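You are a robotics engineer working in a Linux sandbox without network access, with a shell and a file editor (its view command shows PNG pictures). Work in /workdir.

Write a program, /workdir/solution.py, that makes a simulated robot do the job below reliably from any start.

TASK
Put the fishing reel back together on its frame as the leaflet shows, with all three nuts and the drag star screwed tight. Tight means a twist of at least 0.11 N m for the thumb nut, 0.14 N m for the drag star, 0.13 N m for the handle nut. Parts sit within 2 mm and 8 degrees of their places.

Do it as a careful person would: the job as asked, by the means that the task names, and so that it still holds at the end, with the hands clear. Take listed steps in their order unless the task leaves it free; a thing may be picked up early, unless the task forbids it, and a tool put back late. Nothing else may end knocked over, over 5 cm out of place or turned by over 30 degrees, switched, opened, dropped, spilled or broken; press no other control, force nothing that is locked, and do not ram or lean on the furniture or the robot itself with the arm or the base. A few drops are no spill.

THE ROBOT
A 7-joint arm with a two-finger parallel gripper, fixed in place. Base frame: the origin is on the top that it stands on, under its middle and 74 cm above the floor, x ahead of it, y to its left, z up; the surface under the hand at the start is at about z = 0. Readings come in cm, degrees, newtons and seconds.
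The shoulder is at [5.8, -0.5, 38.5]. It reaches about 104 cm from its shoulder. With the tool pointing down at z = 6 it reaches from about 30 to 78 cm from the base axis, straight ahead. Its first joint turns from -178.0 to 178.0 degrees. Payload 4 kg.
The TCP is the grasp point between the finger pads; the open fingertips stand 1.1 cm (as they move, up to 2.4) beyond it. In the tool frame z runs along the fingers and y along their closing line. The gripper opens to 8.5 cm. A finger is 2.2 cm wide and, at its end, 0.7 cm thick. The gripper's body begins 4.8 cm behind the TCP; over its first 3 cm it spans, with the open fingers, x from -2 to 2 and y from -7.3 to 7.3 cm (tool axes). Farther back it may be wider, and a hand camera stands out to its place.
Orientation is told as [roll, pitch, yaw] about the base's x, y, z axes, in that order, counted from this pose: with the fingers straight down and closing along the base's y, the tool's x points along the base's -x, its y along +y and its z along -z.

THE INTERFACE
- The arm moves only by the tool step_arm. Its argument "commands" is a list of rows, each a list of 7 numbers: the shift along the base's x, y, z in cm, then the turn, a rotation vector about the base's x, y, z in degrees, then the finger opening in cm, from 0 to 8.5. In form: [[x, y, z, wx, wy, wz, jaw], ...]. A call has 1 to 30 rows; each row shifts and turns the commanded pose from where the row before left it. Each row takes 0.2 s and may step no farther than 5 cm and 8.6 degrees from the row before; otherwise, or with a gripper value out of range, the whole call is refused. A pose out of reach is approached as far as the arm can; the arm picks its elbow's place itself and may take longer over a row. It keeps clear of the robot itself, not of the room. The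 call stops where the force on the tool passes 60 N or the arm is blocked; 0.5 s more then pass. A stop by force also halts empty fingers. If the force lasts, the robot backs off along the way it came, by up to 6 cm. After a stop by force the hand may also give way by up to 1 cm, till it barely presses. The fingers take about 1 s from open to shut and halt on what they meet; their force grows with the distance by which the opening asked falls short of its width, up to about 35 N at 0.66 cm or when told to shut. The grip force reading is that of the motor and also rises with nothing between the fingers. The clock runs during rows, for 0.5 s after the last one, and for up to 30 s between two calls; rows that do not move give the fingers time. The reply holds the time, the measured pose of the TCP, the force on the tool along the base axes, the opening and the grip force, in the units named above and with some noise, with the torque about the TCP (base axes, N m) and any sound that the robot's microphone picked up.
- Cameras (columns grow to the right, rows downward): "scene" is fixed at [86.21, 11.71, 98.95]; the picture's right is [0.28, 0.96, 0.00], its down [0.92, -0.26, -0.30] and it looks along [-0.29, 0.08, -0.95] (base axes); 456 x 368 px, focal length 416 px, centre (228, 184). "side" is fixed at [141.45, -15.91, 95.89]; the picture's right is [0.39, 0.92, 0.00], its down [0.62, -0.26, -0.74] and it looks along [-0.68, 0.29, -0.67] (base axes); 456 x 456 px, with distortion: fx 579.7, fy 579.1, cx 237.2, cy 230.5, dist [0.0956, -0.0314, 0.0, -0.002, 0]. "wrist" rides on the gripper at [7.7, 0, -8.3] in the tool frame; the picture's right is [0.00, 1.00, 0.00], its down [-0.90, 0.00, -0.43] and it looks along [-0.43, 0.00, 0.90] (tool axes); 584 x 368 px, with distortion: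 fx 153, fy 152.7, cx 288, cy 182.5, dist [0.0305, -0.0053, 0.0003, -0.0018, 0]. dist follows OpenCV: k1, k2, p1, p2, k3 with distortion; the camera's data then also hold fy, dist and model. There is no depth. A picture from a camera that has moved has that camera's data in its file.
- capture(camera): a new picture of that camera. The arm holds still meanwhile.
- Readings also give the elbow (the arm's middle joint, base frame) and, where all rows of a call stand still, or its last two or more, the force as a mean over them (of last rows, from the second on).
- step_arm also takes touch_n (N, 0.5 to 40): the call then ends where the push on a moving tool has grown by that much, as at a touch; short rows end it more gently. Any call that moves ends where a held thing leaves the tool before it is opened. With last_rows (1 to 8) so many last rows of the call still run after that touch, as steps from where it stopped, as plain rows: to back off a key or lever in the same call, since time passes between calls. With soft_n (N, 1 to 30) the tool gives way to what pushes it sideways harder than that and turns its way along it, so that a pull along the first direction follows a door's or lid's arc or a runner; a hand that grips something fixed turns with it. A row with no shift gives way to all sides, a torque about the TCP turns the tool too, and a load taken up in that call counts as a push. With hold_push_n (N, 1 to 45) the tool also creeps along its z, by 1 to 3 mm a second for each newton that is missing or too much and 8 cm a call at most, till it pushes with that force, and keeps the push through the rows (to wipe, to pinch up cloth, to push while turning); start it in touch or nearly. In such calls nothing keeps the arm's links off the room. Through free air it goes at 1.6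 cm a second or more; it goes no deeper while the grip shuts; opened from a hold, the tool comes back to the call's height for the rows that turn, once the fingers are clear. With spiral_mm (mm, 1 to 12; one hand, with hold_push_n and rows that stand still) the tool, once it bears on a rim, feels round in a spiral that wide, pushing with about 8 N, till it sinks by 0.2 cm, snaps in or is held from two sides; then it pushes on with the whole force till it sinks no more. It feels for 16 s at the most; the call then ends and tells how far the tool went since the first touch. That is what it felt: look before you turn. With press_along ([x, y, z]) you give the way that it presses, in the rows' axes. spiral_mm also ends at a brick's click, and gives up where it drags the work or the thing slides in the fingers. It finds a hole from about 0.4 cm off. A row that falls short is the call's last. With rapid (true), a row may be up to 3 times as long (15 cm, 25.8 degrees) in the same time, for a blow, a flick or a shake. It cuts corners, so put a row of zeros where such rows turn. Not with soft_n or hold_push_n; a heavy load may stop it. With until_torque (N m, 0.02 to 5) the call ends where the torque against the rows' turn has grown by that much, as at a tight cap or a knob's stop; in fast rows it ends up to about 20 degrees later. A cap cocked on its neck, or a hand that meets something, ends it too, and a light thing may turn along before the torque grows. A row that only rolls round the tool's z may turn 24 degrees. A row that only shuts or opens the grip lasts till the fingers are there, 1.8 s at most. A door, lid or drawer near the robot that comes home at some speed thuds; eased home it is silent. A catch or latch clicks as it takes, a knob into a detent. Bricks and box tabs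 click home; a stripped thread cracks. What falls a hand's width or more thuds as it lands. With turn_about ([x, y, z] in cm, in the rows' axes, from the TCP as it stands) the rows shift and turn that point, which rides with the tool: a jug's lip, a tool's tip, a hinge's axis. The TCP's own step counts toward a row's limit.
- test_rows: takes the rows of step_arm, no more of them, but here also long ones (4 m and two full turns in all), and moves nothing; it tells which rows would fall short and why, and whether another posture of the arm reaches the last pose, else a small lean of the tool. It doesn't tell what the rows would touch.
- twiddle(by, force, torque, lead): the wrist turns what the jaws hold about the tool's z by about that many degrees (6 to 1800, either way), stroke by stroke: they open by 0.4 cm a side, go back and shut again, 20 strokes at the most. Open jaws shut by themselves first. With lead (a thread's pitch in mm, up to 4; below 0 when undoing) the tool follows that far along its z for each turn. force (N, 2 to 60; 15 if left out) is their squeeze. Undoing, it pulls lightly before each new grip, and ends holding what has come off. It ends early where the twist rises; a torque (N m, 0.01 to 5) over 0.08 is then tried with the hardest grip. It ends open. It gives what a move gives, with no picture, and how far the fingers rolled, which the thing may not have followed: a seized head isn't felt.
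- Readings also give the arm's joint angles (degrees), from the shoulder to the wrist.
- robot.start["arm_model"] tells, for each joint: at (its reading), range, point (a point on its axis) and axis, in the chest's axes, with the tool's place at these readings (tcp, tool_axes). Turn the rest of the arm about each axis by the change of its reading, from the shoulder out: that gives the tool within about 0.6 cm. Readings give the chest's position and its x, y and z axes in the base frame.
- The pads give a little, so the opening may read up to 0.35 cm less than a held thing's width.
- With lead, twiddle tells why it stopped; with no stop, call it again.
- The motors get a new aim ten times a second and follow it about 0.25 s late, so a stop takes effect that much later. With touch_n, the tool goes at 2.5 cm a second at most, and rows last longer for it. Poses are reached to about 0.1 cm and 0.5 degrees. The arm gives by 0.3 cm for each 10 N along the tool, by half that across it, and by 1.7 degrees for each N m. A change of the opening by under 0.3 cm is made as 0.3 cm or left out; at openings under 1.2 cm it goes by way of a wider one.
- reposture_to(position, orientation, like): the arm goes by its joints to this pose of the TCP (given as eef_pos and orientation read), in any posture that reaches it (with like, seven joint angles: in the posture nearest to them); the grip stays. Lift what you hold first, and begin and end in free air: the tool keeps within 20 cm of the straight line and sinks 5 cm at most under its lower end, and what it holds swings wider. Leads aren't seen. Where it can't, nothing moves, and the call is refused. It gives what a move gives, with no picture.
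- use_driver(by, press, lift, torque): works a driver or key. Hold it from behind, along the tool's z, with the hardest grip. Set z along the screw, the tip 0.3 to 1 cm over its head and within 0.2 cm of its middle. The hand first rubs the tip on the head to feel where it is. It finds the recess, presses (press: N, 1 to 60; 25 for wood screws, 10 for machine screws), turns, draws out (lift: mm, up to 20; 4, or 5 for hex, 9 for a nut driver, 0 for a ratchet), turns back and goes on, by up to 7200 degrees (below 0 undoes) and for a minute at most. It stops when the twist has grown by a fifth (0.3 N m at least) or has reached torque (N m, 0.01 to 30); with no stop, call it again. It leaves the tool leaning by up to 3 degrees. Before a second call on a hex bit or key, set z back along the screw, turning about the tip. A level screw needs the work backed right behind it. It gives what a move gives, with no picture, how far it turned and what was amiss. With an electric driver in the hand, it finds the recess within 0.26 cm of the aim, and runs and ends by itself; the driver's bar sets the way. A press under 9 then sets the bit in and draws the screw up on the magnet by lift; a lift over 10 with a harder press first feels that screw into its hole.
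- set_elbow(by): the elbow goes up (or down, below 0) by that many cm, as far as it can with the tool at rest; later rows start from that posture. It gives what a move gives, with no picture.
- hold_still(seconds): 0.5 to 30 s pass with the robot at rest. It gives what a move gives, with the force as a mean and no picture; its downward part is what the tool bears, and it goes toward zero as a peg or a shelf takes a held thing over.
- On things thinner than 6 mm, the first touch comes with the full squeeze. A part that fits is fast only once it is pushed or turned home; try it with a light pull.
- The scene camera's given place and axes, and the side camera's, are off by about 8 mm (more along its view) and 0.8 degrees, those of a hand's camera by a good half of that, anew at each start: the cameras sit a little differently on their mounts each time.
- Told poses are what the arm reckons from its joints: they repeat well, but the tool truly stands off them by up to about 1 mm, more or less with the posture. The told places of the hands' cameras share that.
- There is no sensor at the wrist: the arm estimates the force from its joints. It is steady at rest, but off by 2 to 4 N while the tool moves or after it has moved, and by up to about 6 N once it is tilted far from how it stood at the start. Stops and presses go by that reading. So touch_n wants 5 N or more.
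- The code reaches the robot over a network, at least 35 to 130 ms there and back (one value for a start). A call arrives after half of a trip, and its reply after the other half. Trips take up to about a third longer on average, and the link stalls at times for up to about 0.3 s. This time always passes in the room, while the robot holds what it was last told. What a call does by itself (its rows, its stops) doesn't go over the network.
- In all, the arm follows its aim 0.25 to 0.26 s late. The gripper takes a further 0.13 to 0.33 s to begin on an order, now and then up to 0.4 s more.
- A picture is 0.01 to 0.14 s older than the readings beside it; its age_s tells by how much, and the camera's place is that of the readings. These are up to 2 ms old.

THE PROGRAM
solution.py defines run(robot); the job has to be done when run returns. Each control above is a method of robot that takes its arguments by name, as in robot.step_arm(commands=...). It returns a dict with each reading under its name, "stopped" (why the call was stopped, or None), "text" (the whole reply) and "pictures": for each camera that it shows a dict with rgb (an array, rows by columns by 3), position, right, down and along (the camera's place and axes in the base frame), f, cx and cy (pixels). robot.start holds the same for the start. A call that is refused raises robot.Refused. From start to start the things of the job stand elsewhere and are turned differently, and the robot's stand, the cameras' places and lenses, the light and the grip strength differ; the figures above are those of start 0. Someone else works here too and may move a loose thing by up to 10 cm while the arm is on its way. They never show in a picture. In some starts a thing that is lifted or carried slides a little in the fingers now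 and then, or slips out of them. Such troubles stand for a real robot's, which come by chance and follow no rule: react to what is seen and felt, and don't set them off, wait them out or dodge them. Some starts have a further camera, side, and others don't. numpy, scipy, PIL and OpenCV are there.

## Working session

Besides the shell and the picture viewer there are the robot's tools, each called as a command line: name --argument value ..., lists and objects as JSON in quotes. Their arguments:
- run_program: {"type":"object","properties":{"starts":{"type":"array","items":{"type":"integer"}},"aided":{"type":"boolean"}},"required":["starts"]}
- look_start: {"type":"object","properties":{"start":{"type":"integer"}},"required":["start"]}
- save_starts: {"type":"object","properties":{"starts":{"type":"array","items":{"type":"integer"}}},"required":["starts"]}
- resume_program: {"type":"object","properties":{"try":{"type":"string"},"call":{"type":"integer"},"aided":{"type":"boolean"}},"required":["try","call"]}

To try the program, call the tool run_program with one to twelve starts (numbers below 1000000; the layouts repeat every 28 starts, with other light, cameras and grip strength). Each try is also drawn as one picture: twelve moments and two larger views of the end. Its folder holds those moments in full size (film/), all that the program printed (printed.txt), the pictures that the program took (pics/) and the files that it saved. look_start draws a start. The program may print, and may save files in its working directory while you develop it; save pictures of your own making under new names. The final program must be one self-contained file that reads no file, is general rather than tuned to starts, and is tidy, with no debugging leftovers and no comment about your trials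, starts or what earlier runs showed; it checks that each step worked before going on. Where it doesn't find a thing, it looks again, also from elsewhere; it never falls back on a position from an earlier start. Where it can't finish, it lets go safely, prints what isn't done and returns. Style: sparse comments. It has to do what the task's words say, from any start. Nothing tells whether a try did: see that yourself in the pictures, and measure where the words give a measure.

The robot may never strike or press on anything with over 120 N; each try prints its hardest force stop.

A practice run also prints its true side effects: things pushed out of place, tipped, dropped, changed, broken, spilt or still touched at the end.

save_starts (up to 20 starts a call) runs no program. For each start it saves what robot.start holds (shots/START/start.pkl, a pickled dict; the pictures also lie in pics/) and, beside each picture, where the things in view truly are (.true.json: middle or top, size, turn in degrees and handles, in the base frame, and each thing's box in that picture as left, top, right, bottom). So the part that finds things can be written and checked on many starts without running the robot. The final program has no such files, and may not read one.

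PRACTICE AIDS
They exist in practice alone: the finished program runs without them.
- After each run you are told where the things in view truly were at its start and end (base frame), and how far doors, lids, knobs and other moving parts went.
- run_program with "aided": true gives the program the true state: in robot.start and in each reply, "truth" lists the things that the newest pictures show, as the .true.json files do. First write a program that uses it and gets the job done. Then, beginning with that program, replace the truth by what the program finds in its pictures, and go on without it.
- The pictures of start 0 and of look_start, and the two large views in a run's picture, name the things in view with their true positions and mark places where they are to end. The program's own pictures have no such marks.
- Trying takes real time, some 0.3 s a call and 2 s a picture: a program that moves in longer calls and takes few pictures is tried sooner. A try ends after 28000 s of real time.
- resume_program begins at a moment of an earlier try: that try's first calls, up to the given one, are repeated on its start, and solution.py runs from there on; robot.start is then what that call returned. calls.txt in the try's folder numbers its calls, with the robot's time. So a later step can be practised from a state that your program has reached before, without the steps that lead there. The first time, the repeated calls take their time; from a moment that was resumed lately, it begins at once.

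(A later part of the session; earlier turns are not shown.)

```bash
cd /workdir; cat src/a_base.py src/b_parts.py src/c_arm.py
```

```text
"""Reassembles the fishing reel. Lengths are in cm and angles in degrees; poses are 4x4 matrices."""
import itertools
import re
from contextlib import suppress
from copy import copy
from dataclasses import dataclass, replace

import cv2
import numpy as np
from scipy.ndimage import gaussian_filter
from scipy.optimize import least_squares
from scipy.spatial import KDTree
from scipy.spatial.transform import Rotation

UP = np.array([0., 0., 1.])
TOOL_DOWN = np.diag([-1., 1., -1.])


class Trouble(Exception):
    """A step did not work out, and may be tried again."""


class Slip(Trouble):
    """What the hand held has left it."""


class Impasse(Exception):
    """The job cannot be finished."""


# ---------------------------------------------------------------- geometry

def spin(vector):
    return cv2.Rodrigues(np.radians(np.asarray(vector, float)))[0]


def spin_of(axes):
    return Rotation.from_matrix(axes).as_rotvec(degrees=True)


def rz(angle):
    return spin([0, 0, angle])


def ry(angle):
    return spin([0, angle, 0])


def wrap(angle, period=360):
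    return (angle + period / 2) % period - period / 2


def turn_between(a, b):
    return np.linalg.norm(spin_of(a[:3, :3] @ b[:3, :3].T))


def heading(vector):
    return np.degrees(np.arctan2(vector[1], vector[0]))


def pose(place=(0, 0, 0), axes=np.eye(3)):
    result = np.eye(4)
    result[:3, :3], result[:3, 3] = axes, place
    return result


def flat(x, y, yaw=0., z=0.):
    return pose((x, y, z), rz(yaw))


def shifted(where, by):
    return pose(by) @ where


def raised(where, by):
    return shifted(where, by * UP)


def apply(where, points):
    return np.asarray(points, float) @ where[:3, :3].T + where[:3, 3]


def inverse(where):
    return pose(-where[:3, 3] @ where[:3, :3], where[:3, :3].T)


def apart(a, b):
    return np.linalg.norm(a[:2, 3] - b[:2, 3])


def distance(a, b):
    return np.linalg.norm(a[:3, 3] - b[:3, 3])


def upright(where):
    return where[2, 2] > .998


def lean_of(where):
    return np.degrees(np.arccos(np.clip(where[2, 2], -1, 1)))


def slant(tool):
    """How far the fingers are from pointing straight down."""
    return 180 - lean_of(tool)


def pointing(side, tilt=0.):
    """Tool axes with the camera toward the heading side and the fingers swung that way by tilt."""
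    return rz(side + 180) @ ry(tilt) @ TOOL_DOWN


def bounds(points):
    return np.array([points.min(0), points.max(0)])


def circle(radius, x=0., y=0., corners=24):
    angles = np.linspace(0, 2 * np.pi, corners, endpoint=False)
    return np.c_[x + radius * np.cos(angles), y + radius * np.sin(angles)]


def rectangle(length, width, x=0., y=0.):
    return np.array([[1, 1], [-1, 1], [-1, -1], [1, -1]]) * [length / 2, width / 2] + [x, y]


def hull(*outlines):
    return cv2.convexHull(np.vstack(outlines).astype('f4'))[:, 0].astype(float)


def level(outline, z):
    return np.c_[outline, np.full(len(outline), z)]

# ---------------------------------------------------------------- the things

# Colours are given as multiples of the table's colour.
TABLE = (1., 1., 1.)
PALE = (1.6, 1.3, 1.19)
STEEL = (1.33, 1.07, .94)
CHROME = (.95, .79, .69)
DARK = (.53, .43, .39)
BLACK = (.38, .32, .3)
HOLE = (.33, .29, .26)
BRASS = (1.5, .97, .42)
WOOD = (1.45, .92, .53)
RED = (1.1, .39, .35)
ORANGE = (1.9, .82, .42)
LINE = (1.25, 1.1, .33)
PAPER = (1.75, 1.4, 1.17)
METALS = STEEL, CHROME, BRASS


@dataclass
class Solid:
    """A convex prism; a hole is a solid of which only the ends show."""
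    outline: np.ndarray
    bottom: float
    top: float
    colour: tuple
    hole: bool = False

    @property
    def ends(self):
        return np.vstack([level(self.outline, self.bottom), level(self.outline, self.top)])


def rod(radius, bottom, top, colour, x=0., y=0.):
    return Solid(circle(radius, x, y), bottom, top, colour)


def bore(radius, bottom, top, x=0., y=0.):
    return Solid(circle(radius, x, y, 16), bottom, top, HOLE, True)


TILTS = 0, -8, 8, -16, 16, -24, 24, -30, 30, -38, 38, -45, 45, -52, 52, -60, 60, -75, 75, -90, 90


def fingertip(opening):
    """How far the fingertips stand beyond the TCP."""
    return np.sqrt(5.75 ** 2 - (opening / 2 - .55) ** 2) - 3.3


@dataclass
class Grip:
    """Where the fingertips go in the part's axes, the headings that the hand may have there, how far it may tilt,
    and whether it comes from the part's underside."""
    place: tuple
    width: float
    sides: tuple = range(0, 360, 15)
    steepest: float = 90.
    under: bool = False

    def holds(self):
        """Poses of the tool in the part's axes, each with its cost."""
        flip, shifts = spin((180 * self.under, 0, 0)), (0, -.35, .35, -.7, .7)[:5 if 1 < self.width < 4 else 3]
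        for side, tilt, shift in itertools.product(self.sides, TILTS, shifts):
            if abs(tilt) <= self.steepest:
                axes, ahead = flip @ pointing(side, tilt), rz(side)[:, 0]
                beyond = shift + np.sign(tilt) * np.interp(abs(tilt), (0, 33, 45, 90), (-1.1, 0, 0, .6))
                tcp = self.place + flip @ ahead * beyond + axes @ (1.1 * np.sign(tilt), 0, -fingertip(self.width))
                yield pose(tcp, axes), abs(tilt), bool(tilt) + 3 * abs(shift) + .8 * abs(self.place @ ahead)


class EndGrip(Grip):
    """A grip on the two ends of a part that lies on its side."""

    def holds(self):
        for side, half, shift in itertools.product(self.sides, (0, 180), (0, -.5, .5)):
            axes = rz(side) @ spin((90, 0, 0)) @ rz(half)
            yield pose(self.place + axes @ (shift, 0, .6 - fingertip(self.width)), axes), 0, 3 + 3 * abs(shift)


@dataclass(eq=False)
class Kind:
    """A shape with the height of the face that shows from above. The first grip is the one to fit it with;
    symmetry is the turn after which it looks the same, and leans are the other ways in which it may rest."""
    name: str
    solids: list
    face: float
    grips: tuple = ()
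    symmetry: int = 0
    leans: tuple = ()

    def __post_init__(self):
        self.cloud = np.vstack([surface_points(s) for s in self.solids if not s.hole])
        self.radius = np.hypot(self.cloud[:, 0], self.cloud[:, 1]).max()
        self.colours = list(dict.fromkeys(s.colour for s in self.solids))
        self.palette = np.array([TABLE] + [np.multiply(c, light) for c in self.colours for light in (1, .75)])
        self.ends = np.vstack([s.ends for s in self.solids])
        self.topples = heading((self.cloud[:, 2].mean(), self.solids[0].outline[:, 1].max()))

    def middle(self, standing):
        return np.r_[bounds(self.ends).mean(0)[:2], self.face if standing else self.cloud[:, 2].mean()]

    def centre(self, where):
        return apply(where, self.middle(False))

    def yaws(self, lean, step):
        return range(0, 360 if lean % 180 else self.symmetry or 1, step)

    def grounded(self, axes):
        """The pose with these axes in which it touches the ground and has its middle over the origin."""
        return pose(-np.r_[(axes @ self.middle(axes[2, 2] > .7))[:2], (self.ends @ axes[2]).min()], axes)

    def resting(self, lean):
        return self.grounded(spin((lean, 0, 0)))


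def surface_points(solid):
    closed = np.vstack([solid.outline, solid.outline[:1]])
    run = np.r_[0, np.cumsum(np.linalg.norm(np.diff(closed, axis=0), axis=1))]
    spacing = .5 if run[-1] < 60 else 1.2
    stations = np.linspace(0, run[-1], max(8, int(run[-1] / spacing)), endpoint=False)
    rim = np.c_[np.interp(stations, run, closed[:, 0]), np.interp(stations, run, closed[:, 1])]
    heights = np.linspace(solid.bottom, solid.top, 2 + int((solid.top - solid.bottom) / (3 * spacing)))
    inner = (rim[::2] + rim.mean(0)) / 2
    return np.vstack([level(rim, z) for z in heights] + [level(inner, solid.top)])


STUDS = [(-3.55, .62), (3.55, .62)]
SHAFT = (0., -2.7)
SCREWS = [(x, y, 2.05) for x in (-6.8, 6.8) for y in (-4.5, 4.5)]
EGG = hull(circle(4.4, corners=48), circle(2.45, *SHAFT, corners=32))
LOBES = [hull(circle(.85, *at * .4, corners=12), circle(.36, *at * 1.92, corners=12)) for at in circle(1, corners=6)]

FRAME = Kind('frame', [
    Solid(rectangle(16, 11.4), 0, 2, WOOD), *[rod(.42, 2, 2.05, STEEL, x, y) for x, y, _ in SCREWS],
    rod(4.5, 2, 2.6, CHROME), rod(4.05, 2.6, 2.61, RED), rod(1.15, 2.6, 3.2, BRASS), bore(.45, 2.6, 3.2),
    *[Solid(rectangle(1.7, 2, x), 2, 3.4, BLACK) for x in (-5.3, 5.3)],
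    *[rod(.42, 3.4, 3.5, STEEL, x) for x in (-5.43, 5.43)],
    Solid(rectangle(2.5, .5, 0, 3.75), 4.4, 6.6, STEEL), Solid(rectangle(6.5, .4, 0, 4.65), 4.8, 6.2, STEEL),
    *[rod(.3, 2.6, 8.4, CHROME, x, y) for x, y in [(-1.25, 3.5), (1.25, 3.5), (-2.1, -3.05), (2.1, -3.05)]],
    *[rod(.4, 2.6, 8.4, CHROME, *at) for at in STUDS], *[rod(.22, 8.4, 13, STEEL, *at) for at in STUDS]],
    2.2, symmetry=180)
SPOOL = Kind('line spool', [
    rod(.4, 0, .9, CHROME), rod(2.87, .9, 1.1, STEEL), rod(2.6, 1.1, 5.5, LINE), rod(2.87, 5.5, 5.7, STEEL),
    rod(.4, 5.7, 8.1, CHROME)], 5.7, [Grip((0, 0, 6.15), .78)], leans=(19, 90))
PLATE = Kind('bridge plate', [
    Solid(EGG, 0, .5, PALE), bore(.42, 0, .5), *[bore(.28, 0, .5, *at) for at in STUDS],
    rod(.4, .5, 4.7, CHROME, *SHAFT), rod(.3, 4.7, 7.3, CHROME, *SHAFT)], .5,
    [Grip((*SHAFT, 1.2), .8), EndGrip((0, 3.4, .25), .5, (-15, 0, 15))], 360, (108,))
PINION = Kind('pinion', [rod(.8, 0, 1.4, BRASS), bore(.42, 0, 1.4)], 1.4,
              [Grip((0, 0, .1), 1.52), EndGrip((0, 0, .7), 1.4)], leans=(90,))
GEAR = Kind('main gear', [rod(1.8, 0, 1, BRASS), bore(.42, 0, 1)], 1., [Grip((0, 0, .1), 3.45)], leans=(90,))
WASHER = Kind('drag washer', [rod(1.4, 0, .3, DARK), bore(.42, 0, .3)], .3, [Grip((0, 0, -.25), 2.8)])
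SLEEVE = Kind('drag sleeve', [rod(1.4, 0, .3, CHROME), rod(.65, .3, 2.8, STEEL), bore(.42, 0, 2.8)],
              .3, [Grip((0, 0, .7), 1.29), EndGrip((0, 0, 1.4), 2.8)], leans=(107,))
COVER = Kind('side cover', [
    Solid(EGG, 0, 2.3, RED), bore(.75, 0, 2.3, *SHAFT), *[bore(.28, 0, 2.3, *at) for at in STUDS],
    rod(.93, 2.3, 3.6, STEEL)], 2.3, [Grip((0, 0, 2.55), 1.8)], 360)
THUMB_NUT = Kind('thumb nut', [rod(.45, 0, .4, STEEL), rod(.9, .4, 1.5, STEEL), bore(.24, 0, 1.5)], 1.5,
                 [Grip((0, 0, .1), 1.74), Grip((0, 0, 1.45), 1.74, under=True), EndGrip((0, 0, .75), 1.5)],
                 leans=(48, 90, 180))
STAR = Kind('drag star', [rod(1.3, 0, .8, DARK), *[Solid(lobe, 0, .8, DARK) for lobe in LOBES], bore(.38, 0, .8)], .8,
            [Grip((0, 0, .05), 4.18, range(0, 360, 60), 0), Grip((0, 0, .05), 4.5, range(30, 360, 60))], 60, (90,))
HANDLE = Kind('paddle handle', [
    Solid(hull(circle(.88, -4.75), circle(.88, 4.75)), 0, .45, STEEL), bore(.33, 0, .45),
    *[rod(.9, .45, 3, BLACK, x) for x in (-4.75, 4.75)]], .8,
    [Grip((0, 0, 0), 1.78, (0, 180)), Grip((-4.75, 0, .7), 1.8), Grip((4.75, 0, .7), 1.8)], 180, (90,))
HANDLE_NUT = Kind('handle nut', [rod(1.03, 0, 1.48, ORANGE), rod(.55, 1.48, 1.8, ORANGE), bore(.3, 0, 1)], 1.48,
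                  [Grip((0, 0, .1), 2.07), Grip((0, 0, 1.45), 2.07, under=True), EndGrip((0, 0, .9), 1.8)],
                  leans=(90, 140, 180))
BLOCK = Kind('spool block', [Solid(rectangle(7, 7), 0, 1.4, WOOD), bore(.5, 0, 1.4)], 1.4, symmetry=90)
PEG = Kind('washer peg', [Solid(rectangle(4, 4), 0, .8, WOOD), rod(.8, .8, 1.5, WOOD), rod(.35, 1.5, 2.1, WOOD)],
           .8, symmetry=90)
PEGGED = Kind('washer on its peg', PEG.solids + [rod(1.4, 1.5, 1.8, DARK)], .8, symmetry=90)
BLOCKED = Kind('spool in its block', BLOCK.solids[:1] + [replace(s, bottom=s.bottom + .5, top=s.top + .5)
                                                         for s in SPOOL.solids[1:]], 6.2, symmetry=90)
STACKS = {PEGGED: {PEG: 0, WASHER: 1.5}, BLOCKED: {BLOCK: 0, SPOOL: .5}}
SCREW = Kind('screw head', [rod(.42, -.05, 0, STEEL)], 0.)
BUSHING = Kind('bushing', [rod(1.15, -.6, 0, BRASS), bore(.45, -.6, 0)], 0.)
MARKS = [(SCREW, at) for at in SCREWS] + [(SCREW, (x, 0, 3.5)) for x in (-5.43, 5.43)] + [(BUSHING, (0, 0, 3.2))]


def sheet_points(across, up):
    """Points of the leaflet's sloping sheet, in its own axes."""
    across, up = np.broadcast_arrays(across, up)
    return np.stack([across, up * .47 - 9.65, up * .883], -1).reshape(-1, 3)


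LEAFLET = Kind('leaflet', [Solid(rectangle(42, 19.3 - .73 * z, 0, .165 * z), z, z + 1.5, PAPER)
                           for z in np.arange(0, 26, 1.5)], 26.5)


@dataclass
class Seat:
    """A part's place in the frame's axes, the heights of its foot where it first meets a rod and where it
    comes to rest unturned, and for a nut the twist that is tight in N m and the pitch in mm."""
    kind: Kind
    place: tuple
    entry: float
    rest: float = None
    tight: float = 0.
    lead: float = 0.

    def __post_init__(self):
        self.rest = self.rest or self.place[2]


SEATS = [
    Seat(SPOOL, (0, 0, 2.5), 13), Seat(PLATE, (0, 0, 8.4), 13), Seat(PINION, (0, 0, 8.9), 13),
    Seat(GEAR, (*SHAFT, 8.9), 15.7), Seat(WASHER, (*SHAFT, 9.9), 15.7), Seat(SLEEVE, (*SHAFT, 10.2), 15.7),
    Seat(COVER, (0, 0, 8.9), 15.7), *[Seat(THUMB_NUT, (*stud, 11.3), 13, 11.8, .11, .8) for stud in STUDS],
    Seat(STAR, (*SHAFT, 13), 15.7, 13.4, .14, 1.25), Seat(HANDLE, (*SHAFT, 13.9), 15.7),
    Seat(HANDLE_NUT, (*SHAFT, 14.4), 15.7, 15, .13, 1)]
# ---------------------------------------------------------------- the arm

CAMERA = np.array([7.7, 0., -8.3])
TOUCH = 8.
HIGHEST_SWING = 78      # beyond this turn of the first joint the upper arm nears the stand's pole
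STAND = Kind('stand', [Solid(rectangle(21, 34.5, 1.5, 4.75), 7, 10, DARK), rod(11, 0, 7, DARK),
                       rod(4.8, 10, 30, DARK, 6), rod(3.2, 10, 70, DARK, -5.5, 17.5)], 10.)
STAND.cloud = np.vstack([STAND.cloud, *itertools.product(np.arange(-3, 12, 1.5), np.arange(-12, 22, 1.5), (7, 10))])


def hand_boxes(opening):
    """The hand as boxes in tool axes, each a low and a high corner; the two pads come first."""
    tip, half = fingertip(opening), opening / 2
    pad = np.array([(-1.1, half, tip - 3.75), (1.1, half + .75, tip)])
    link = np.array([(-1.8, half + .1, tip - 7.2), (1.8, half + 3.2, tip - 3.7)])
    return np.array([
        pad, np.sort(pad * [1, -1, 1], 0), link, np.sort(link * [1, -1, 1], 0),
        [(-2, -7.3, -9), (2, 7.3, -4.8)], [(-4.4, -4.4, -31), (4.4, 4.4, -7.8)],
        [(-6.2, -2.2, -12), (10, 2.2, -7.4)], [(0, -4.8, -17), (8.5, 4.8, -12)]])


def corners(box):
    return np.array(list(itertools.product(*np.transpose(box))))


def segment_gap(points, a, b):
    share = np.clip((points - a) @ (b - a) / np.dot(b - a, b - a), 0, 1)
    return np.linalg.norm(points - a - share[:, None] * (b - a), axis=1).min()


@dataclass
class Load:
    """What the hand holds: its pose in the tool's axes as reckoned and as first seen, its box, its width,
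    and how far it could slide down without leaving the fingers."""
    held: np.ndarray
    seen: np.ndarray
    box: np.ndarray
    width: float
    slack: float


def box_gap(boxes, where, points):
    local = (points - where[:3, 3]) @ where[:3, :3]
    local = local[(abs(local[:, :2]) < 16).all(1) & (local[:, 2] < 16), None]
    outside = np.maximum(boxes[:, 0] - local, local - boxes[:, 1])
    return (np.linalg.norm(np.maximum(outside, 0), axis=2) + np.minimum(outside.max(2), 0)).min(initial=9.)


def lowest(boxes, where):
    return where[2, 3] + np.minimum(boxes[:, 0] * where[2, :3], boxes[:, 1] * where[2, :3]).sum(1).min()


class Arm:
    def __init__(self, robot):
        self.robot = robot
        model = robot.start['arm_model']
        points = np.array(model['point']) + robot.start['chest position']
        tcp = np.array(model['tcp']) + robot.start['chest position']
        self.shoulder = np.r_[points[0, :2], points[1, 2]]
        self.links = np.linalg.norm(np.diff([points[1], points[3], points[5], tcp], axis=0), axis=1)
        self.limits = np.array(model['range'], float) + [4, -4]
        self.obstacles = STAND.cloud
        self.floor = 0.
        self.load = None
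        self.note(robot.start)
        self.aim, self.jaw = self.tool, min(self.width, 8.5)

    def note(self, reply):
        self.reply = reply
        axes = Rotation.from_euler('xyz', reply['orientation'], degrees=True).as_matrix() @ TOOL_DOWN
        self.tool = pose(reply['eef_pos'], axes)
        self.joints = np.array(reply['joint angles'], float)
        self.width = reply['gripper_width']
        if self.load and (abs(self.width - self.load.width) > .6 or 'left the tool' in (reply['stopped'] or '')):
            self.load, self.aim = None, self.tool
            raise Slip('it slipped out of the fingers')
        return reply

    def bearing(self, place):
        return heading(place[:2] - self.shoulder[:2])

    def reach(self, place):
        return np.linalg.norm(place[:2] - self.shoulder[:2])

    def skeleton(self, joints):
        """The elbow, the wrist and the tool's pose at these joint angles."""
        upper = rz(joints[0]) @ ry(joints[1])
        fore = upper @ rz(-joints[2]) @ ry(joints[3])
        axes = fore @ rz(-joints[4]) @ ry(joints[5]) @ rz(180 - joints[6])
        elbow = self.shoulder + self.links[0] * upper[:, 2]
        wrist = elbow + self.links[1] * fore[:, 2]
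        return elbow, wrist, pose(wrist + self.links[2] * axes[:, 2], axes)

    def solve(self, goal, strict=True):
        """Joint angles for a tool pose, the elbow as high as the pole allows; None if out of reach."""
        upper_arm, forearm, hand = self.links
        span = goal[:3, 3] - hand * goal[:3, 2] - self.shoulder
        length = np.linalg.norm(span)
        if not 26 < length < upper_arm + forearm - .7:
            return None
        along = span / length
        above = UP - along[2] * along
        above /= np.linalg.norm(above)
        lean = np.arccos((upper_arm ** 2 + length ** 2 - forearm ** 2) / (2 * upper_arm * length))
        for swivel in range(0, 75, 4):
            arm = np.cos(lean) * along + np.sin(lean) * spin(along * swivel) @ above
            first = heading(span) + wrap(heading(arm) - heading(span), 180)
            if first <= HIGHEST_SWING:
                break
        second = np.degrees(np.arctan2(arm @ rz(first)[:, 0], arm[2]))
        upper = rz(first) @ ry(second)
        fore = (span - upper_arm * arm) @ upper / forearm
        third, fourth = -heading(fore), np.degrees(np.arccos(np.clip(fore[2], -1, 1)))
        rest = (upper @ rz(-third) @ ry(fourth)).T @ goal[:3, :3]
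        fifth = -wrap(heading(rest[:, 2]), 180)
        rest = rz(fifth) @ rest
        sixth = np.degrees(np.arctan2(rest[0, 2], rest[2, 2]))
        seventh = wrap(180 - heading((ry(-sixth) @ rest)[:, 0]))
        joints = np.array([first, second, third, fourth, fifth, sixth, seventh])
        fits = (joints > self.limits[:, 0]).all() and (joints < self.limits[:, 1]).all()
        fits = fits and first <= HIGHEST_SWING and (abs(sixth) > 10 or abs(fifth) < 20)
        return joints if fits or not strict else None

    def clearance(self, tool, opening=None, load=None, obstacles=None, elbow=None, sag=False):
        """The least gap between the table or the obstacles and the hand, what it holds and the forearm."""
        boxes = hand_boxes(self.jaw if opening is None else opening)
        points = self.obstacles if obstacles is None else obstacles
        gaps = [box_gap(boxes, tool, points), lowest(boxes[2:], tool)]
        if self.floor:
            gaps.append(lowest(boxes, tool) - self.floor)
        if load:
            for where in (tool @ load.held, raised(tool @ load.held, -sag * load.slack)):
                gaps += [box_gap(load.box[None], where, points), lowest(load.box[None], where)]
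        if elbow is not None:
            wrist = tool[:3, 3] - self.links[2] * tool[:3, 2]
            gaps += [segment_gap(points, wrist, elbow) - 6, wrist[2] - 6]
        return min(gaps)

    def free(self, tool, margin, strict=True, **hand):
        joints = self.solve(tool, strict)
        return joints is not None and self.clearance(tool, elbow=self.skeleton(joints)[0], **hand) >= margin

    def rows(self, start, goal, pace):
        shift, turn = goal[:3, 3] - start[:3, 3], spin_of(goal[:3, :3] @ start[:3, :3].T)
        count = max(1, int(np.ceil(max(np.linalg.norm(shift) / pace, np.linalg.norm(turn) / 8))))
        return [[*map(float, np.r_[shift, turn] / count), float(self.jaw)] for _ in range(count)]

    def send(self, rows, goal, **options):
        """Runs the rows and tells whether they came to their end."""
        for first in range(0, len(rows), 30):
            if self.note(self.robot.step_arm(commands=rows[first:first + 30], **options))['stopped']:
                self.aim = self.tool
                return False
        self.aim = goal
        return True

    def move(self, goal, pace=4., **options):
        if not self.send(self.rows(self.aim, goal, pace), goal, **options) and distance(self.tool, goal) > 1:
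            raise Trouble('the arm was stopped on its way')

    def touch(self, goal, pace):
        """Moves toward the goal till the hand, or what it holds, meets something."""
        self.send(self.rows(self.aim, goal, pace), goal, touch_n=TOUCH)

    def settle(self, goal, pace=2.):
        """Moves to the goal and takes out what the readings still differ by."""
        self.move(goal, pace)
        for _ in range(3):
            rise = goal[2, 3] - self.tool[2, 3]
            if apart(goal, self.tool) < .03 and abs(rise) < .06 and turn_between(goal, self.tool) < .35:
                break
            self.aim = self.tool
            self.move(goal)

    def grip(self, opening):
        self.jaw = float(np.clip(opening, 0, 8.5))
        self.note(self.robot.step_arm(commands=[[0, 0, 0, 0, 0, 0, self.jaw]]))
        return self.width

    def feel_round(self, width):
        """Presses down and feels round for a hole."""
        self.note(self.robot.step_arm(commands=[[0, 0, 0, 0, 0, 0, self.jaw]] * 3, hold_push_n=10, spiral_mm=width,
                                      press_along=[0, 0, -1]))
        self.aim = self.tool

    def wiggle(self):
        """Circles and rocks the tool a little while it presses down."""
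        phase = np.linspace(0, 4 * np.pi, 29)
        swell = np.minimum(1, np.minimum(phase, phase[::-1]) / 2.5)[:, None]
        waves = np.cos(phase[:, None] * (1, 1, 0, 1.5, 1.5, 1.5) - np.radians((0, 90, 0, 0, 90, 90)))
        steps = np.diff(swell * waves * (.25, .25, 0, 1.7, 1.7, 1.2), axis=0).tolist()
        self.note(self.robot.step_arm(commands=[step + [self.jaw] for step in steps], hold_push_n=7,
                                      press_along=[0, 0, -1]))
        self.aim = self.tool

    def twiddle(self, by, torque, lead):
        """Turns a nut; tells how far the fingers rolled and the twist at which they stopped."""
        reply = self.note(self.robot.twiddle(by=by, torque=torque, lead=lead))
        self.aim, self.jaw, stop = self.tool, self.width, reply['stopped'] or ''
        slipping = re.search(r'about ([\d.]+) N m', stop)
        return float(reply['fingers rolled']), float(slipping[1]) if slipping else torque * ('torque asked' in stop)

    def sweep(self, start, end):
        count = int(abs(end - start).max() / 3) + 2
        return [self.skeleton(start + share * (end - start)) for share in np.linspace(0, 1, count)]

    def exits(self, tool, joints, hand):
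        """Poses above or behind this one that it reaches unhindered in a straight line, with their joint angles."""
        found, margin = [(0, tool, joints)], min(self.clearance(tool, **hand) - .3, .5)
        ways = [UP] if slant(tool) < 8 else [UP, -tool[:3, 2], rz(heading(-tool[:3, 2])) @ (.97, 0, .24)]
        for way in ways:
            for length in range(1, 33):
                spot = shifted(tool, way * length)
                if not self.free(spot, margin, strict=False, **hand):
                    break
                if length % 3 == 0:
                    found.append((length, spot, joints + wrap(self.solve(spot, False) - joints)))
        return [f for f in found if self.clearance(f[1], sag=True, **hand) >= 1.5]

    def route(self, goal, hand):
        """How far and where to go straight out, and the postures to swing through from there."""
        ways = itertools.product(self.exits(self.aim, self.joints, hand), self.exits(goal, self.solve(goal), hand))
        ways = sorted(ways, key=lambda pair: pair[0][0] + 2 * pair[1][0])
        for detour in (False, True):
            for (length, out, start), (_, into, end) in ways:
                legs = [(into, end)]
                if detour:
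                    bearing = (self.bearing(out[:3, 3]) + self.bearing(into[:3, 3])) / 2
                    via = pose(self.shoulder + rz(bearing) @ (45, 0, 0), pointing(bearing))
                    legs.insert(0, (via, self.solve(via)))
                postures = [start] + [joints for _, joints in legs]
                if all(self.clearance(tool, elbow=elbow, sag=True, **hand) >= 1.5
                       for a, b in zip(postures, postures[1:]) for elbow, _, tool in self.sweep(a, b)):
                    return length, out, legs
        raise Trouble('no clear way for the arm')

    def swing(self, goal, joints):
        """Goes by the joints to a posture."""
        angles = Rotation.from_matrix(goal[:3, :3] @ TOOL_DOWN).as_euler('xyz', degrees=True)
        try:
            self.note(self.robot.reposture_to(position=goal[:3, 3].tolist(), orientation=angles.tolist(),
                                              like=joints.tolist()))
            self.aim = self.tool if self.reply['stopped'] else goal
        except self.robot.Refused:
            path = [self.aim] + [tool for _, _, tool in self.sweep(self.joints, joints)[2:-1:2]]
            self.send([row for a, b in zip(path, path[1:] + [goal]) for row in self.rows(a, b, 4.5)], goal)
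            if abs(self.joints[2] - joints[2]) > 20:
                self.note(self.robot.set_elbow(by=20))
        if distance(self.tool, goal) > 1:
            self.move(raised(self.tool, 3), 1.)
            raise Trouble('the arm fell short of its goal')

    def travel(self, goal):
        """Goes through free air to a pose, round what is known to be in the way."""
        for _ in range(4):
            length, out, legs = self.route(goal, dict(opening=min(self.width, 8.5), load=self.load))
            if not length:
                break
            self.move(out)
        for spot, joints in legs:
            self.swing(spot, joints)
        if not np.allclose(goal, self.aim):
            self.move(goal, **dict(touch_n=TOUCH) if self.load else {})
```

```bash
cd /workdir; cat src/h_job.py
```

```text
# ---------------------------------------------------------------- the job

STEEPEST = 30       # a part taken with the hand tilted more than this is set down and taken anew
HOVER = 1.2
PLAY = .45
SHIFTS = (0, 0, 0), (.12, 0, .7), (-.06, .1, -.7), (-.06, -.1, 0)


@dataclass
class Grasp:
    """The tool's pose in the part's axes, and whether the part may go to its seat so."""
    hold: np.ndarray
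    width: float
    opening: float
    direct: bool


def back(tool, by):
    return tool @ pose((0, 0, -by))


def astride(nut, side):
    """The pose of the tool in which it turns a nut on its thread."""
    height = .55 * (nut.kind.face - .6) + fingertip(nut.kind.grips[0].width)
    return pose(nut.pose[:3, 3] + UP * height, pointing(side))


def crowding(room):
    return 6 * max(0, 1 - room) ** 2


def holds(thing, grip):
    """The grip's poses of the tool that suit the way in which the thing lies, each with its cost."""
    tip, footing = fingertip(grip.width), thing.footing
    tips = corners([(-1.1, -grip.width / 2, tip), (1.1, grip.width / 2, tip)])
    for hold, tilt, cost in grip.holds():
        tool = thing.pose @ hold
        sunk = max(0, footing - .05 - apply(tool, tips)[:, 2].min())
        if slant(tool) < 61 and abs(tool[2, 1]) < .35 and sunk < .75:
            yield shifted(hold, thing.pose[2, :3] * sunk), cost + max(tilt, slant(tool)) / 10 + 3 * sunk + 10 * abs(tool[2, 1])


def stances(kind, hold):
    """The poses over the origin in which the hand can let go of what it holds so, with their costs, the best first:
    upright, or so nearly that it rights itself, else on its side."""
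    boxes, options = hand_boxes(2.), []
    for axes in [np.eye(3)] + [pointing(0, tilt) @ hold[:3, :3].T for tilt in TILTS]:
        rest = kind.grounded(axes)
        tool, lean = rest @ hold, lean_of(rest)
        if slant(tool) < 61 and abs(tool[2, 1]) < .1 and lowest(boxes[2:], tool) > .3 and lowest(boxes[:2], tool) > -.45:
            lying = 4 + min(abs(lean - other) for other in (0, *kind.leans) if other < 110) / 20
            options.append((2 * lean / kind.topples if lean < kind.topples / 2 else lying, rest))
    return sorted(options, key=lambda option: option[0])


class Job(Bench):
    def grasps(self, thing):
        """The ways to take hold of a thing, the best first."""
        kind, options, bearing = thing.kind, [], self.arm.bearing(thing.middle)
        for grip in kind.grips:
            for hold, cost in holds(thing, grip):
                tool, direct = thing.pose @ hold, grip is kind.grips[0] and slant(hold) < STEEPEST + 1
                cost += abs(wrap(heading(tool[:3, 0]) - bearing)) / 180 + 5 * (not direct) + 4 * (grip is not kind.grips[0])
                cost += 4 * (slant(hold) > 61) + 3 * sum(turn_between(tool, miss) < 25 for miss in thing.misses)
                options += [(cost + extra, Grasp(hold, grip.width, grip.width + 2 * gap, direct and not thing.askew))
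                            for gap, extra in ((.55, 0), (.3, 1))]
        others, good = self.obstacles(thing), []
        nearby = others[np.linalg.norm(others - thing.middle, axis=1) < 40]
        for cost, grasp in sorted(options, key=lambda option: option[0]):
            if len(good) > 11 and cost > sorted(good)[11][0] or good and cost > min(good)[0] + 3:
                break
            path = [back(thing.pose @ grasp.hold, by) for by in (0, 1.5, 3, 4.5)]
            if all(self.arm.free(tool, .12, opening=grasp.opening, obstacles=nearby) for tool in path[::3]):
                room = min(self.arm.clearance(tool, grasp.opening, obstacles=nearby) for tool in path)
                rests = stances(kind, grasp.hold)
                if room > .12 and rests and self.arm.clearance(path[0], grasp.opening, obstacles=thing.cloud) > .05:
                    good.append((cost + crowding(room) + rests[0][0], len(good), grasp))
        return [grasp for *_, grasp in sorted(good)]

    def placing(self, thing, hold, goals, lift, margin):
        """The best of these poses of the thing for the hand that brings it down from that much higher."""
        others, opening, options = self.obstacles(thing), thing.kind.grips[0].width + .8, []
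        for goal in goals:
            path = [raised(goal, by) @ hold for by in np.linspace(.3, lift, 4)]
            if all(self.arm.free(tool, margin, opening=opening, obstacles=others) for tool in path):
                room = min(self.arm.clearance(tool, opening, obstacles=others) for tool in path)
                roll = self.arm.solve(path[0])[6]
                along = abs(goal[:3, 2] @ rz(self.arm.bearing(goal[:3, 3]))[:, 0])      # best laid across the arm
                options.append((crowding(room) + abs(roll - self.arm.joints[6]) / 900 + (abs(roll) > 165) + along, goal))
        return min(options, key=lambda option: option[0])[1] if options else None

    def seating(self, thing, seat, hold, margin):
        """The pose in which the thing comes to rest on its seat, turned so as to suit the hand."""
        yaws = range(0, 360, seat.kind.symmetry if seat.kind.symmetry > 90 else 15)
        goals = [self.frame @ flat(*seat.place[:2], yaw, seat.rest) for yaw in yaws]
        return self.placing(thing, hold, goals, seat.entry + HOVER - seat.rest, margin)

    def sighting(self, thing, held, moves=None):
        """The pose in the tool's axes at which a picture shows the thing in the hand."""
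        view = self.picture()
        tag('hand', thing.kind.name, self.arm.tool @ held)
        where = fit([view], thing.kind, self.arm.tool @ held, moves, (1.5, 1.2, 1) + (BLUR,) * 4)
        return inverse(self.arm.tool) @ where

    def close_on(self, thing, grasp):
        """Comes in from behind the grasp and grips the thing."""
        tool = thing.pose @ grasp.hold
        self.arm.settle(back(tool, 4))
        self.arm.touch(tool, 1.)
        if distance(self.arm.tool, tool) > .35 or abs(self.arm.grip(0) - grasp.width) > .45:
            self.arm.grip(grasp.opening)
            self.arm.move(back(self.arm.aim, 4), 1.)
            raise Trouble(f'the grip missed the {thing.kind.name}')
        held = inverse(self.arm.tool) @ thing.pose
        seen = self.sighting(thing, held)
        log('gripped', thing.kind.name, self.arm.width, displacement(thing.kind, held, seen))
        pushed = displacement(thing.kind, held, seen) > .3
        slack = max(0, thing.cloud[:, 2].max() - lowest(hand_boxes(self.arm.width)[:2], self.arm.tool))
        self.arm.load = Load(seen if pushed else held, seen, bounds(thing.kind.cloud), self.arm.width, slack)
        thing.pose, thing.askew, thing.misses, thing.duds = None, False, (), ()

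    def pushes(self, thing, loose):
        """The shifts along the ground that take a thing into the open past what is fixed, each with its cost."""
        outline, others = hull(thing.cloud[:, :2]), KDTree(self.obstacles(thing)[:, :2])
        walls = [hull(piece[:, :2]).astype('f4') for piece in self.pieces(thing, *loose)
                 if piece[:, 2].max() > thing.footing + .3 and piece[:, 2].min() < thing.cloud[:, 2].max()]

        def overlap(shift):
            return sum(cv2.intersectConvexConvex((outline + shift).astype('f4'), wall)[0] for wall in walls)

        for way in circle(1):
            for length in itertools.takewhile(lambda by: overlap(way * by) < overlap(0) + .1, range(1, 15)):
                remote = max(0, abs(self.arm.reach(thing.middle[:2] + way * length) - 50) - 20)
                cramped = max(0, 4 - others.query(outline + way * length)[0].min())
                if length % 2 == 0:
                    yield np.r_[way * length, 0], length / 3 + 2 * cramped + remote

    def shove(self, thing):
        """Pushes a thing that cannot be gripped where it lies into the open with the shut fingers."""
        loose = [other for other in self.known(thing) if other.kind.grips and not other.fitted]
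        fixed, everything, boxes = self.obstacles(thing, *loose), self.obstacles(), hand_boxes(0)
        options = [(cost + abs(tilt) / 20 + (turn % 180 == 0), shift, pointing(heading(shift) + turn, tilt))
                   for shift, cost in self.pushes(thing, loose) for turn in range(0, 360, 90) for tilt in (0, -24, 24, -45, 45)]
        for _, shift, axes in sorted(options, key=lambda option: option[0]):
            tool, way = pose(thing.middle - axes[:, 2] * (fingertip(0) - .6), axes), shift / np.linalg.norm(shift)
            tool = raised(tool, thing.footing + .15 - lowest(boxes[:2], tool))
            starts = (shifted(tool, -way * by) for by in np.arange(0, 20, .25))
            start = next(start for start in starts if box_gap(boxes, start, thing.cloud) > .3)
            end = shifted(start, shift + .3 * way)
            if all(self.arm.free(back(start, by), .12, opening=0, obstacles=everything) for by in (0, 1.5, 3, 4.5)) and all(
                    self.arm.free(spot, .12, opening=0, obstacles=fixed) for spot in np.linspace(start, end, 9)):
                break
        else:
            return
        log('SHOVE', thing.kind.name, thing.middle, thing.footing, shift, slant(start))
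        self.arm.grip(0)
        self.travel(back(start, 4.5))
        self.arm.settle(back(start, 4))
        self.arm.touch(start, 1.)
        self.arm.touch(shifted(self.arm.aim, (end - start)[:3, 3]), .5)
        self.arm.move(back(shifted(self.arm.aim, -.4 * way), 4), 1.)
        for other in [thing] + loose:
            if segment_gap(other.cloud, thing.middle - way, thing.middle + shift) < thing.kind.radius + 1:
                other.doubt = FALLEN
        self.lose(thing, thing.middle + shift)

    def take(self, thing, seat):
        """Picks the thing up, and tells whether it can go to its seat as it is held."""
        above = self.locate(thing)
        grasps = self.grasps(thing)
        if not grasps or len(thing.misses) == 2:
            thing.misses += (thing.pose,)
            self.shove(thing)
            raise Trouble(f'there is no way to take hold of the {thing.kind.name}')
        grasp = next((g for g in grasps if g.direct and self.seating(thing, seat, g.hold, -.05) is not None), None)
        direct, grasp = grasp is not None, grasp or grasps[0]
        log('grasp', thing.kind.name, 'direct', direct, 'tilt', slant(grasp.hold), slant(thing.pose @ grasp.hold), 'opening', grasp.opening, 'of', len(grasps), 'r', self.arm.reach(thing.middle))
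        thing.misses += (thing.pose @ grasp.hold,)
        self.arm.grip(grasp.opening)
        self.travel(back(thing.pose @ grasp.hold, 4.5))
        expected, view = thing.pose, self.picture()
        tag('pre', thing.kind.name, thing.pose)
        if not self.confirm(thing, [view, above]) or apart(thing.pose, expected) > .3:
            raise Trouble(f'the {thing.kind.name} has moved')
        self.close_on(thing, grasp)
        self.arm.move(raised(self.arm.aim, 1.2), .6)
        return direct

    def release(self, thing, where, opening):
        self.arm.load, thing.pose = None, where
        self.arm.grip(opening)
        self.arm.move(raised(self.arm.aim, 1.), 1.)

    def above(self, goal):
        """How far the thing in the hand is above this pose."""
        return (self.arm.tool @ self.arm.load.held)[2, 3] - goal[2, 3]

    def lower(self, goal):
        self.arm.touch(raised(self.arm.aim, -self.above(goal) - .4), .4)

    def set_down(self, thing):
        """Stands the thing, or else lays it, on a free spot of the table that the hand reaches well."""
        hold, here, others = inverse(self.arm.load.held), self.arm.tool[:3, 3], self.obstacles()
        spots = [spot for spot in self.spots if -50 < self.arm.bearing(spot) < 70
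                 and np.linalg.norm((others - spot)[:, :2], axis=1).min() > thing.kind.radius + 4]
        spots.sort(key=lambda spot: np.linalg.norm(spot - here) + 3 * max(0, abs(self.arm.reach(spot) - 48) - 8))
        for (_, rest), spot in itertools.product(stances(thing.kind, hold)[:4], spots[:40:2]):
            goal = self.placing(thing, hold, [flat(*spot[:2], yaw) @ rest for yaw in range(0, 360, 15)],
                                2 + self.arm.load.slack, .05)
            if goal is not None:
                log('STAGE', thing.kind.name, spot, goal[2, 2])
                self.travel(raised(goal, 2 + self.arm.load.slack) @ hold)
                self.lower(goal)
                if lean_of(goal) < thing.kind.topples:
                    goal = flat(*spot[:2], heading(goal[:3, 0])) @ thing.kind.resting(0)
                thing.doubt = TIPPED
                return self.release(thing, goal, self.arm.width + 1.1)
        raise Impasse(f'there is no free spot on the table for the {thing.kind.name}')

    def sag(self, thing):
        """How far the thing has slid down in the fingers since it was taken."""
        load, tool = self.arm.load, self.arm.tool
        moves = [(*UP, 0, 0, 0), (*tool[:3, 1], 0, 0, 0)] + TURN * bool(thing.kind.symmetry)
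        seen = self.sighting(thing, load.seen, moves)
        log('slide', thing.kind.name, displacement(thing.kind, seen, load.seen), tool[2, :3] @ (seen - load.seen)[:3, 3], self.arm.width - load.width)
        return tool[2, :3] @ (load.seen - seen)[:3, 3]

    def ease(self, goal):
        """Works the cover's bearing onto the end of the spool's shaft."""
        for _ in range(3):
            self.arm.wiggle()
            log('eased', self.above(goal))
            if self.above(goal) < 0:
                break

    def push_home(self, thing, goal):
        """Lowers the thing to its place, feeling for the hole where it catches, and lets go of it there."""
        start, play = self.arm.aim @ self.arm.load.held, PLAY + max(0, -thing.kind.grips[0].place[2])
        for shift in SHIFTS[:1] if thing.kind is PLATE else SHIFTS:       # a miss tilts the plate in the grip
            hover = start @ flat(*shift) @ inverse(self.arm.load.held)
            self.arm.settle(hover)
            self.lower(goal)
            log('foot', thing.kind.name, self.above(goal))
            if self.above(goal) > play:
                self.arm.feel_round(4)
                self.lower(goal)
                log('SPIRAL', thing.kind.name, self.above(goal), apart(self.arm.tool, hover))
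            if self.above(goal) <= play and apart(self.arm.tool, hover) < .55:
                if thing.kind is COVER:
                    self.ease(goal)
                return self.release(thing, goal, self.arm.width + .85)
            self.arm.move(raised(self.arm.aim, hover[2, 3] - self.arm.aim[2, 3]), 1.)
        raise Trouble(f'the {thing.kind.name} did not go on')

    def insert(self, thing, seat):
        """Brings the thing in the hand to where it rests on its seat."""
        load = self.arm.load
        goal = self.seating(thing, seat, inverse(load.held), -.3)
        if goal is None:
            raise Trouble(f'the hand cannot bring the {thing.kind.name} to its seat')
        hover = raised(goal, seat.entry + HOVER - seat.rest) @ inverse(load.held)
        try:
            self.travel(hover)
            sag = self.sag(thing)
            if (sag > .25 or abs(self.arm.width - load.width) > .15) and thing.retaken < 2:
                thing.retaken += 1
                raise Trouble(f'the {thing.kind.name} slid in the fingers')
            if sag > .15:
                load.held = shifted(load.held, self.arm.tool[2, :3] * -sag)
            self.push_home(thing, goal)
        except Slip:
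            if apart(self.arm.tool, hover) > 4 or not self.catch(thing, seat, goal, load):
                raise
        thing.fitted = True

    def catch(self, thing, seat, goal, load):
        """Tells whether a part that fell over its seat went onto it, and pushes it home if it hangs on the way."""
        here, grasp = self.arm.tool[:3, 3], Grasp(inverse(load.held), load.width, load.width + 1.1, True)
        self.arm.grip(grasp.opening)
        options = [[Thing(thing.kind, raised(goal, by))] for by in np.arange(0, seat.entry - seat.rest + .3, .5)]
        found = likeliest(self.inspect(goal[:3, 3]), self.reel(), [[]] + options)
        thing.pose, thing.last_seen = found[0].pose if found else None, here
        if found and distance(thing.pose, goal) > .1:
            self.travel(back(thing.pose @ grasp.hold, 4.5))
            self.close_on(thing, grasp)
            self.push_home(thing, goal)
        return bool(found)

    def straddle(self, thing, tools):
        """Comes down with open fingers round a part on the reel, in the pose that the arm reaches best."""
        opening, others = thing.kind.grips[0].width + 1, self.obstacles()
        tools = [tool for tool in tools if (joints := self.arm.solve(tool)) is not None and abs(joints[6]) < 160]
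        if not tools:
            raise Trouble(f'the hand cannot reach the {thing.kind.name}')
        tool = min(tools, key=lambda tool: turn_between(tool, self.arm.tool)
                   + 360 * (self.arm.clearance(tool, opening, obstacles=others) < .1))
        self.arm.grip(opening)
        self.arm.move(raised(self.arm.aim, 3))
        self.travel(raised(tool, 4.5))
        self.arm.settle(raised(tool, 2.5))
        self.arm.touch(tool, 1.)

    def embrace(self, nut):
        self.straddle(nut, [astride(nut, heading(nut.pose[:3, 0]) + side) for side in nut.kind.grips[0].sides])

    def screw(self, nut, seat, by, torque):
        """Turns the nut between the fingers, and tells the twist at which they stopped."""
        self.arm.settle(astride(nut, heading(self.arm.tool[:3, 0])))
        turned, twist = self.arm.twiddle(by, torque, seat.lead if by > 0 else -seat.lead)
        nut.pose[2, 3] = max(seat.place[2], nut.pose[2, 3] - turned * seat.lead / 3600)
        log('twiddled', seat.kind.name, nut.pose[2, 3], turned, twist)
        return twist

    def tighten(self, nut, seat):
        """Screws a nut down till the twist rises near its seat, then nips it up well beyond what is asked."""
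        self.embrace(nut)
        for _ in range(8):
            twist = self.screw(nut, seat, 720, 1.6 * seat.tight)
            if twist > 1.1 * seat.tight and nut.pose[2, 3] < .3 * seat.rest + .7 * seat.place[2]:
                for _ in range(3):
                    self.screw(nut, seat, 40, 2.5 * seat.tight)
                return self.arm.move(raised(self.arm.aim, 4), 1.)
        raise Impasse(f'the {nut.kind.name} did not screw tight')

    def complete(self, thing, seat):
        """Fits one part, starting over when a step fails."""
        reason = f'the {thing.kind.name} could not be held so as to fit it'
        for _ in range(12):
            try:
                if self.arm.load:
                    self.set_down(thing)
                if not thing.fitted and self.take(thing, seat):
                    self.insert(thing, seat)
                if thing.fitted:
                    return self.tighten(thing, seat) if seat.tight else None
            except Slip:
                log('SLIP', thing.kind.name, self.arm.tool[:3, 3])
                self.lose(thing, self.arm.tool[:3, 3])
                thing.doubt = FALLEN
            except (Trouble, self.robot.Refused) as trouble:
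                log('TROUBLE', trouble)
                thing.doubt, reason = FALLEN if len(thing.misses) > 1 else max(thing.doubt, TIPPED), trouble
                if len(thing.misses) == 4 and thing.pose is not None:
                    thing.duds += (thing.pose,)
                    self.lose(thing, thing.middle)
        raise Impasse(reason)

    def skew(self, handle):
        """How far the fitted handle is turned from the line of the studs."""
        views = self.inspect(handle.pose[:3, 3])
        guesses = [fit(views[:1], HANDLE, handle.pose @ flat(0, 0, turn), TURN) for turn in range(-90, 90, 15)]
        handle.pose = fit(views, HANDLE, ranked(views, [view.clear for view in views], HANDLE, guesses)[0], TURN)
        log('HANDLE', wrap(heading(handle.pose[:3, 0]) - heading(self.frame[:3, 0]), 180))
        return wrap(heading(handle.pose[:3, 0]) - heading(self.frame[:3, 0]), 180)

    def crank(self, handle, by):
        """Turns the fitted handle by one of its knobs."""
        self.straddle(handle, [handle.pose @ pose(knob.place + UP * fingertip(knob.width), pointing(side))
                               for knob in HANDLE.grips[1:] for side in (0, 180)])
        hold, steps = inverse(handle.pose) @ self.arm.aim, 1 + int(abs(by) / 8)
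        if abs(self.arm.grip(0) - HANDLE.grips[1].width) < .3:
            for _ in range(steps):
                handle.pose = handle.pose @ flat(0, 0, by / steps)
                self.arm.touch(handle.pose @ hold, .4)
        self.arm.grip(HANDLE.grips[1].width + 1)

    def align(self, handle, nut, seat):
        """Where its nut has dragged the handle round, slackens the nut, turns the handle back and tightens anew."""
        for tries_left in range(6, -1, -1):
            if abs(self.skew(handle)) < 6:
                return
            if not tries_left:
                raise Impasse('the handle does not lie along the frame')
            self.embrace(nut)
            self.screw(nut, seat, -240, 4 * seat.tight)
            with suppress(Trouble):
                self.crank(handle, -self.skew(handle))
            self.tighten(nut, seat)

    def withdraw(self, thing):
        """Sets down what the hand may still hold and takes the hand clear."""
        for _ in range(3):
            with suppress(Trouble, Impasse, self.robot.Refused):
                if self.arm.load:
                    self.set_down(thing)
        self.arm.load = None
        with suppress(Trouble, self.robot.Refused):
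            self.arm.grip(self.arm.width + 1)
            self.arm.move(raised(self.arm.aim, np.clip(30 - self.arm.aim[2, 3], 0, 10)), 2.)


def run(robot):
    job, thing, done = Job(robot), None, 0
    try:
        job.prepare()
        for thing, seat in zip(job.things, SEATS):
            job.complete(thing, seat)
            done += 1
            log('DONE', seat.kind.name)
        job.align(job.things[done - 2], thing, seat)
        print('The reel is assembled, with its nuts and the drag star tight.')
    except (Trouble, Impasse, robot.Refused) as reason:
        print(f'Stopped: {reason}. Not done: {", ".join(seat.kind.name for seat in SEATS[done:]) or "the handle"}.')
    job.withdraw(thing)
```

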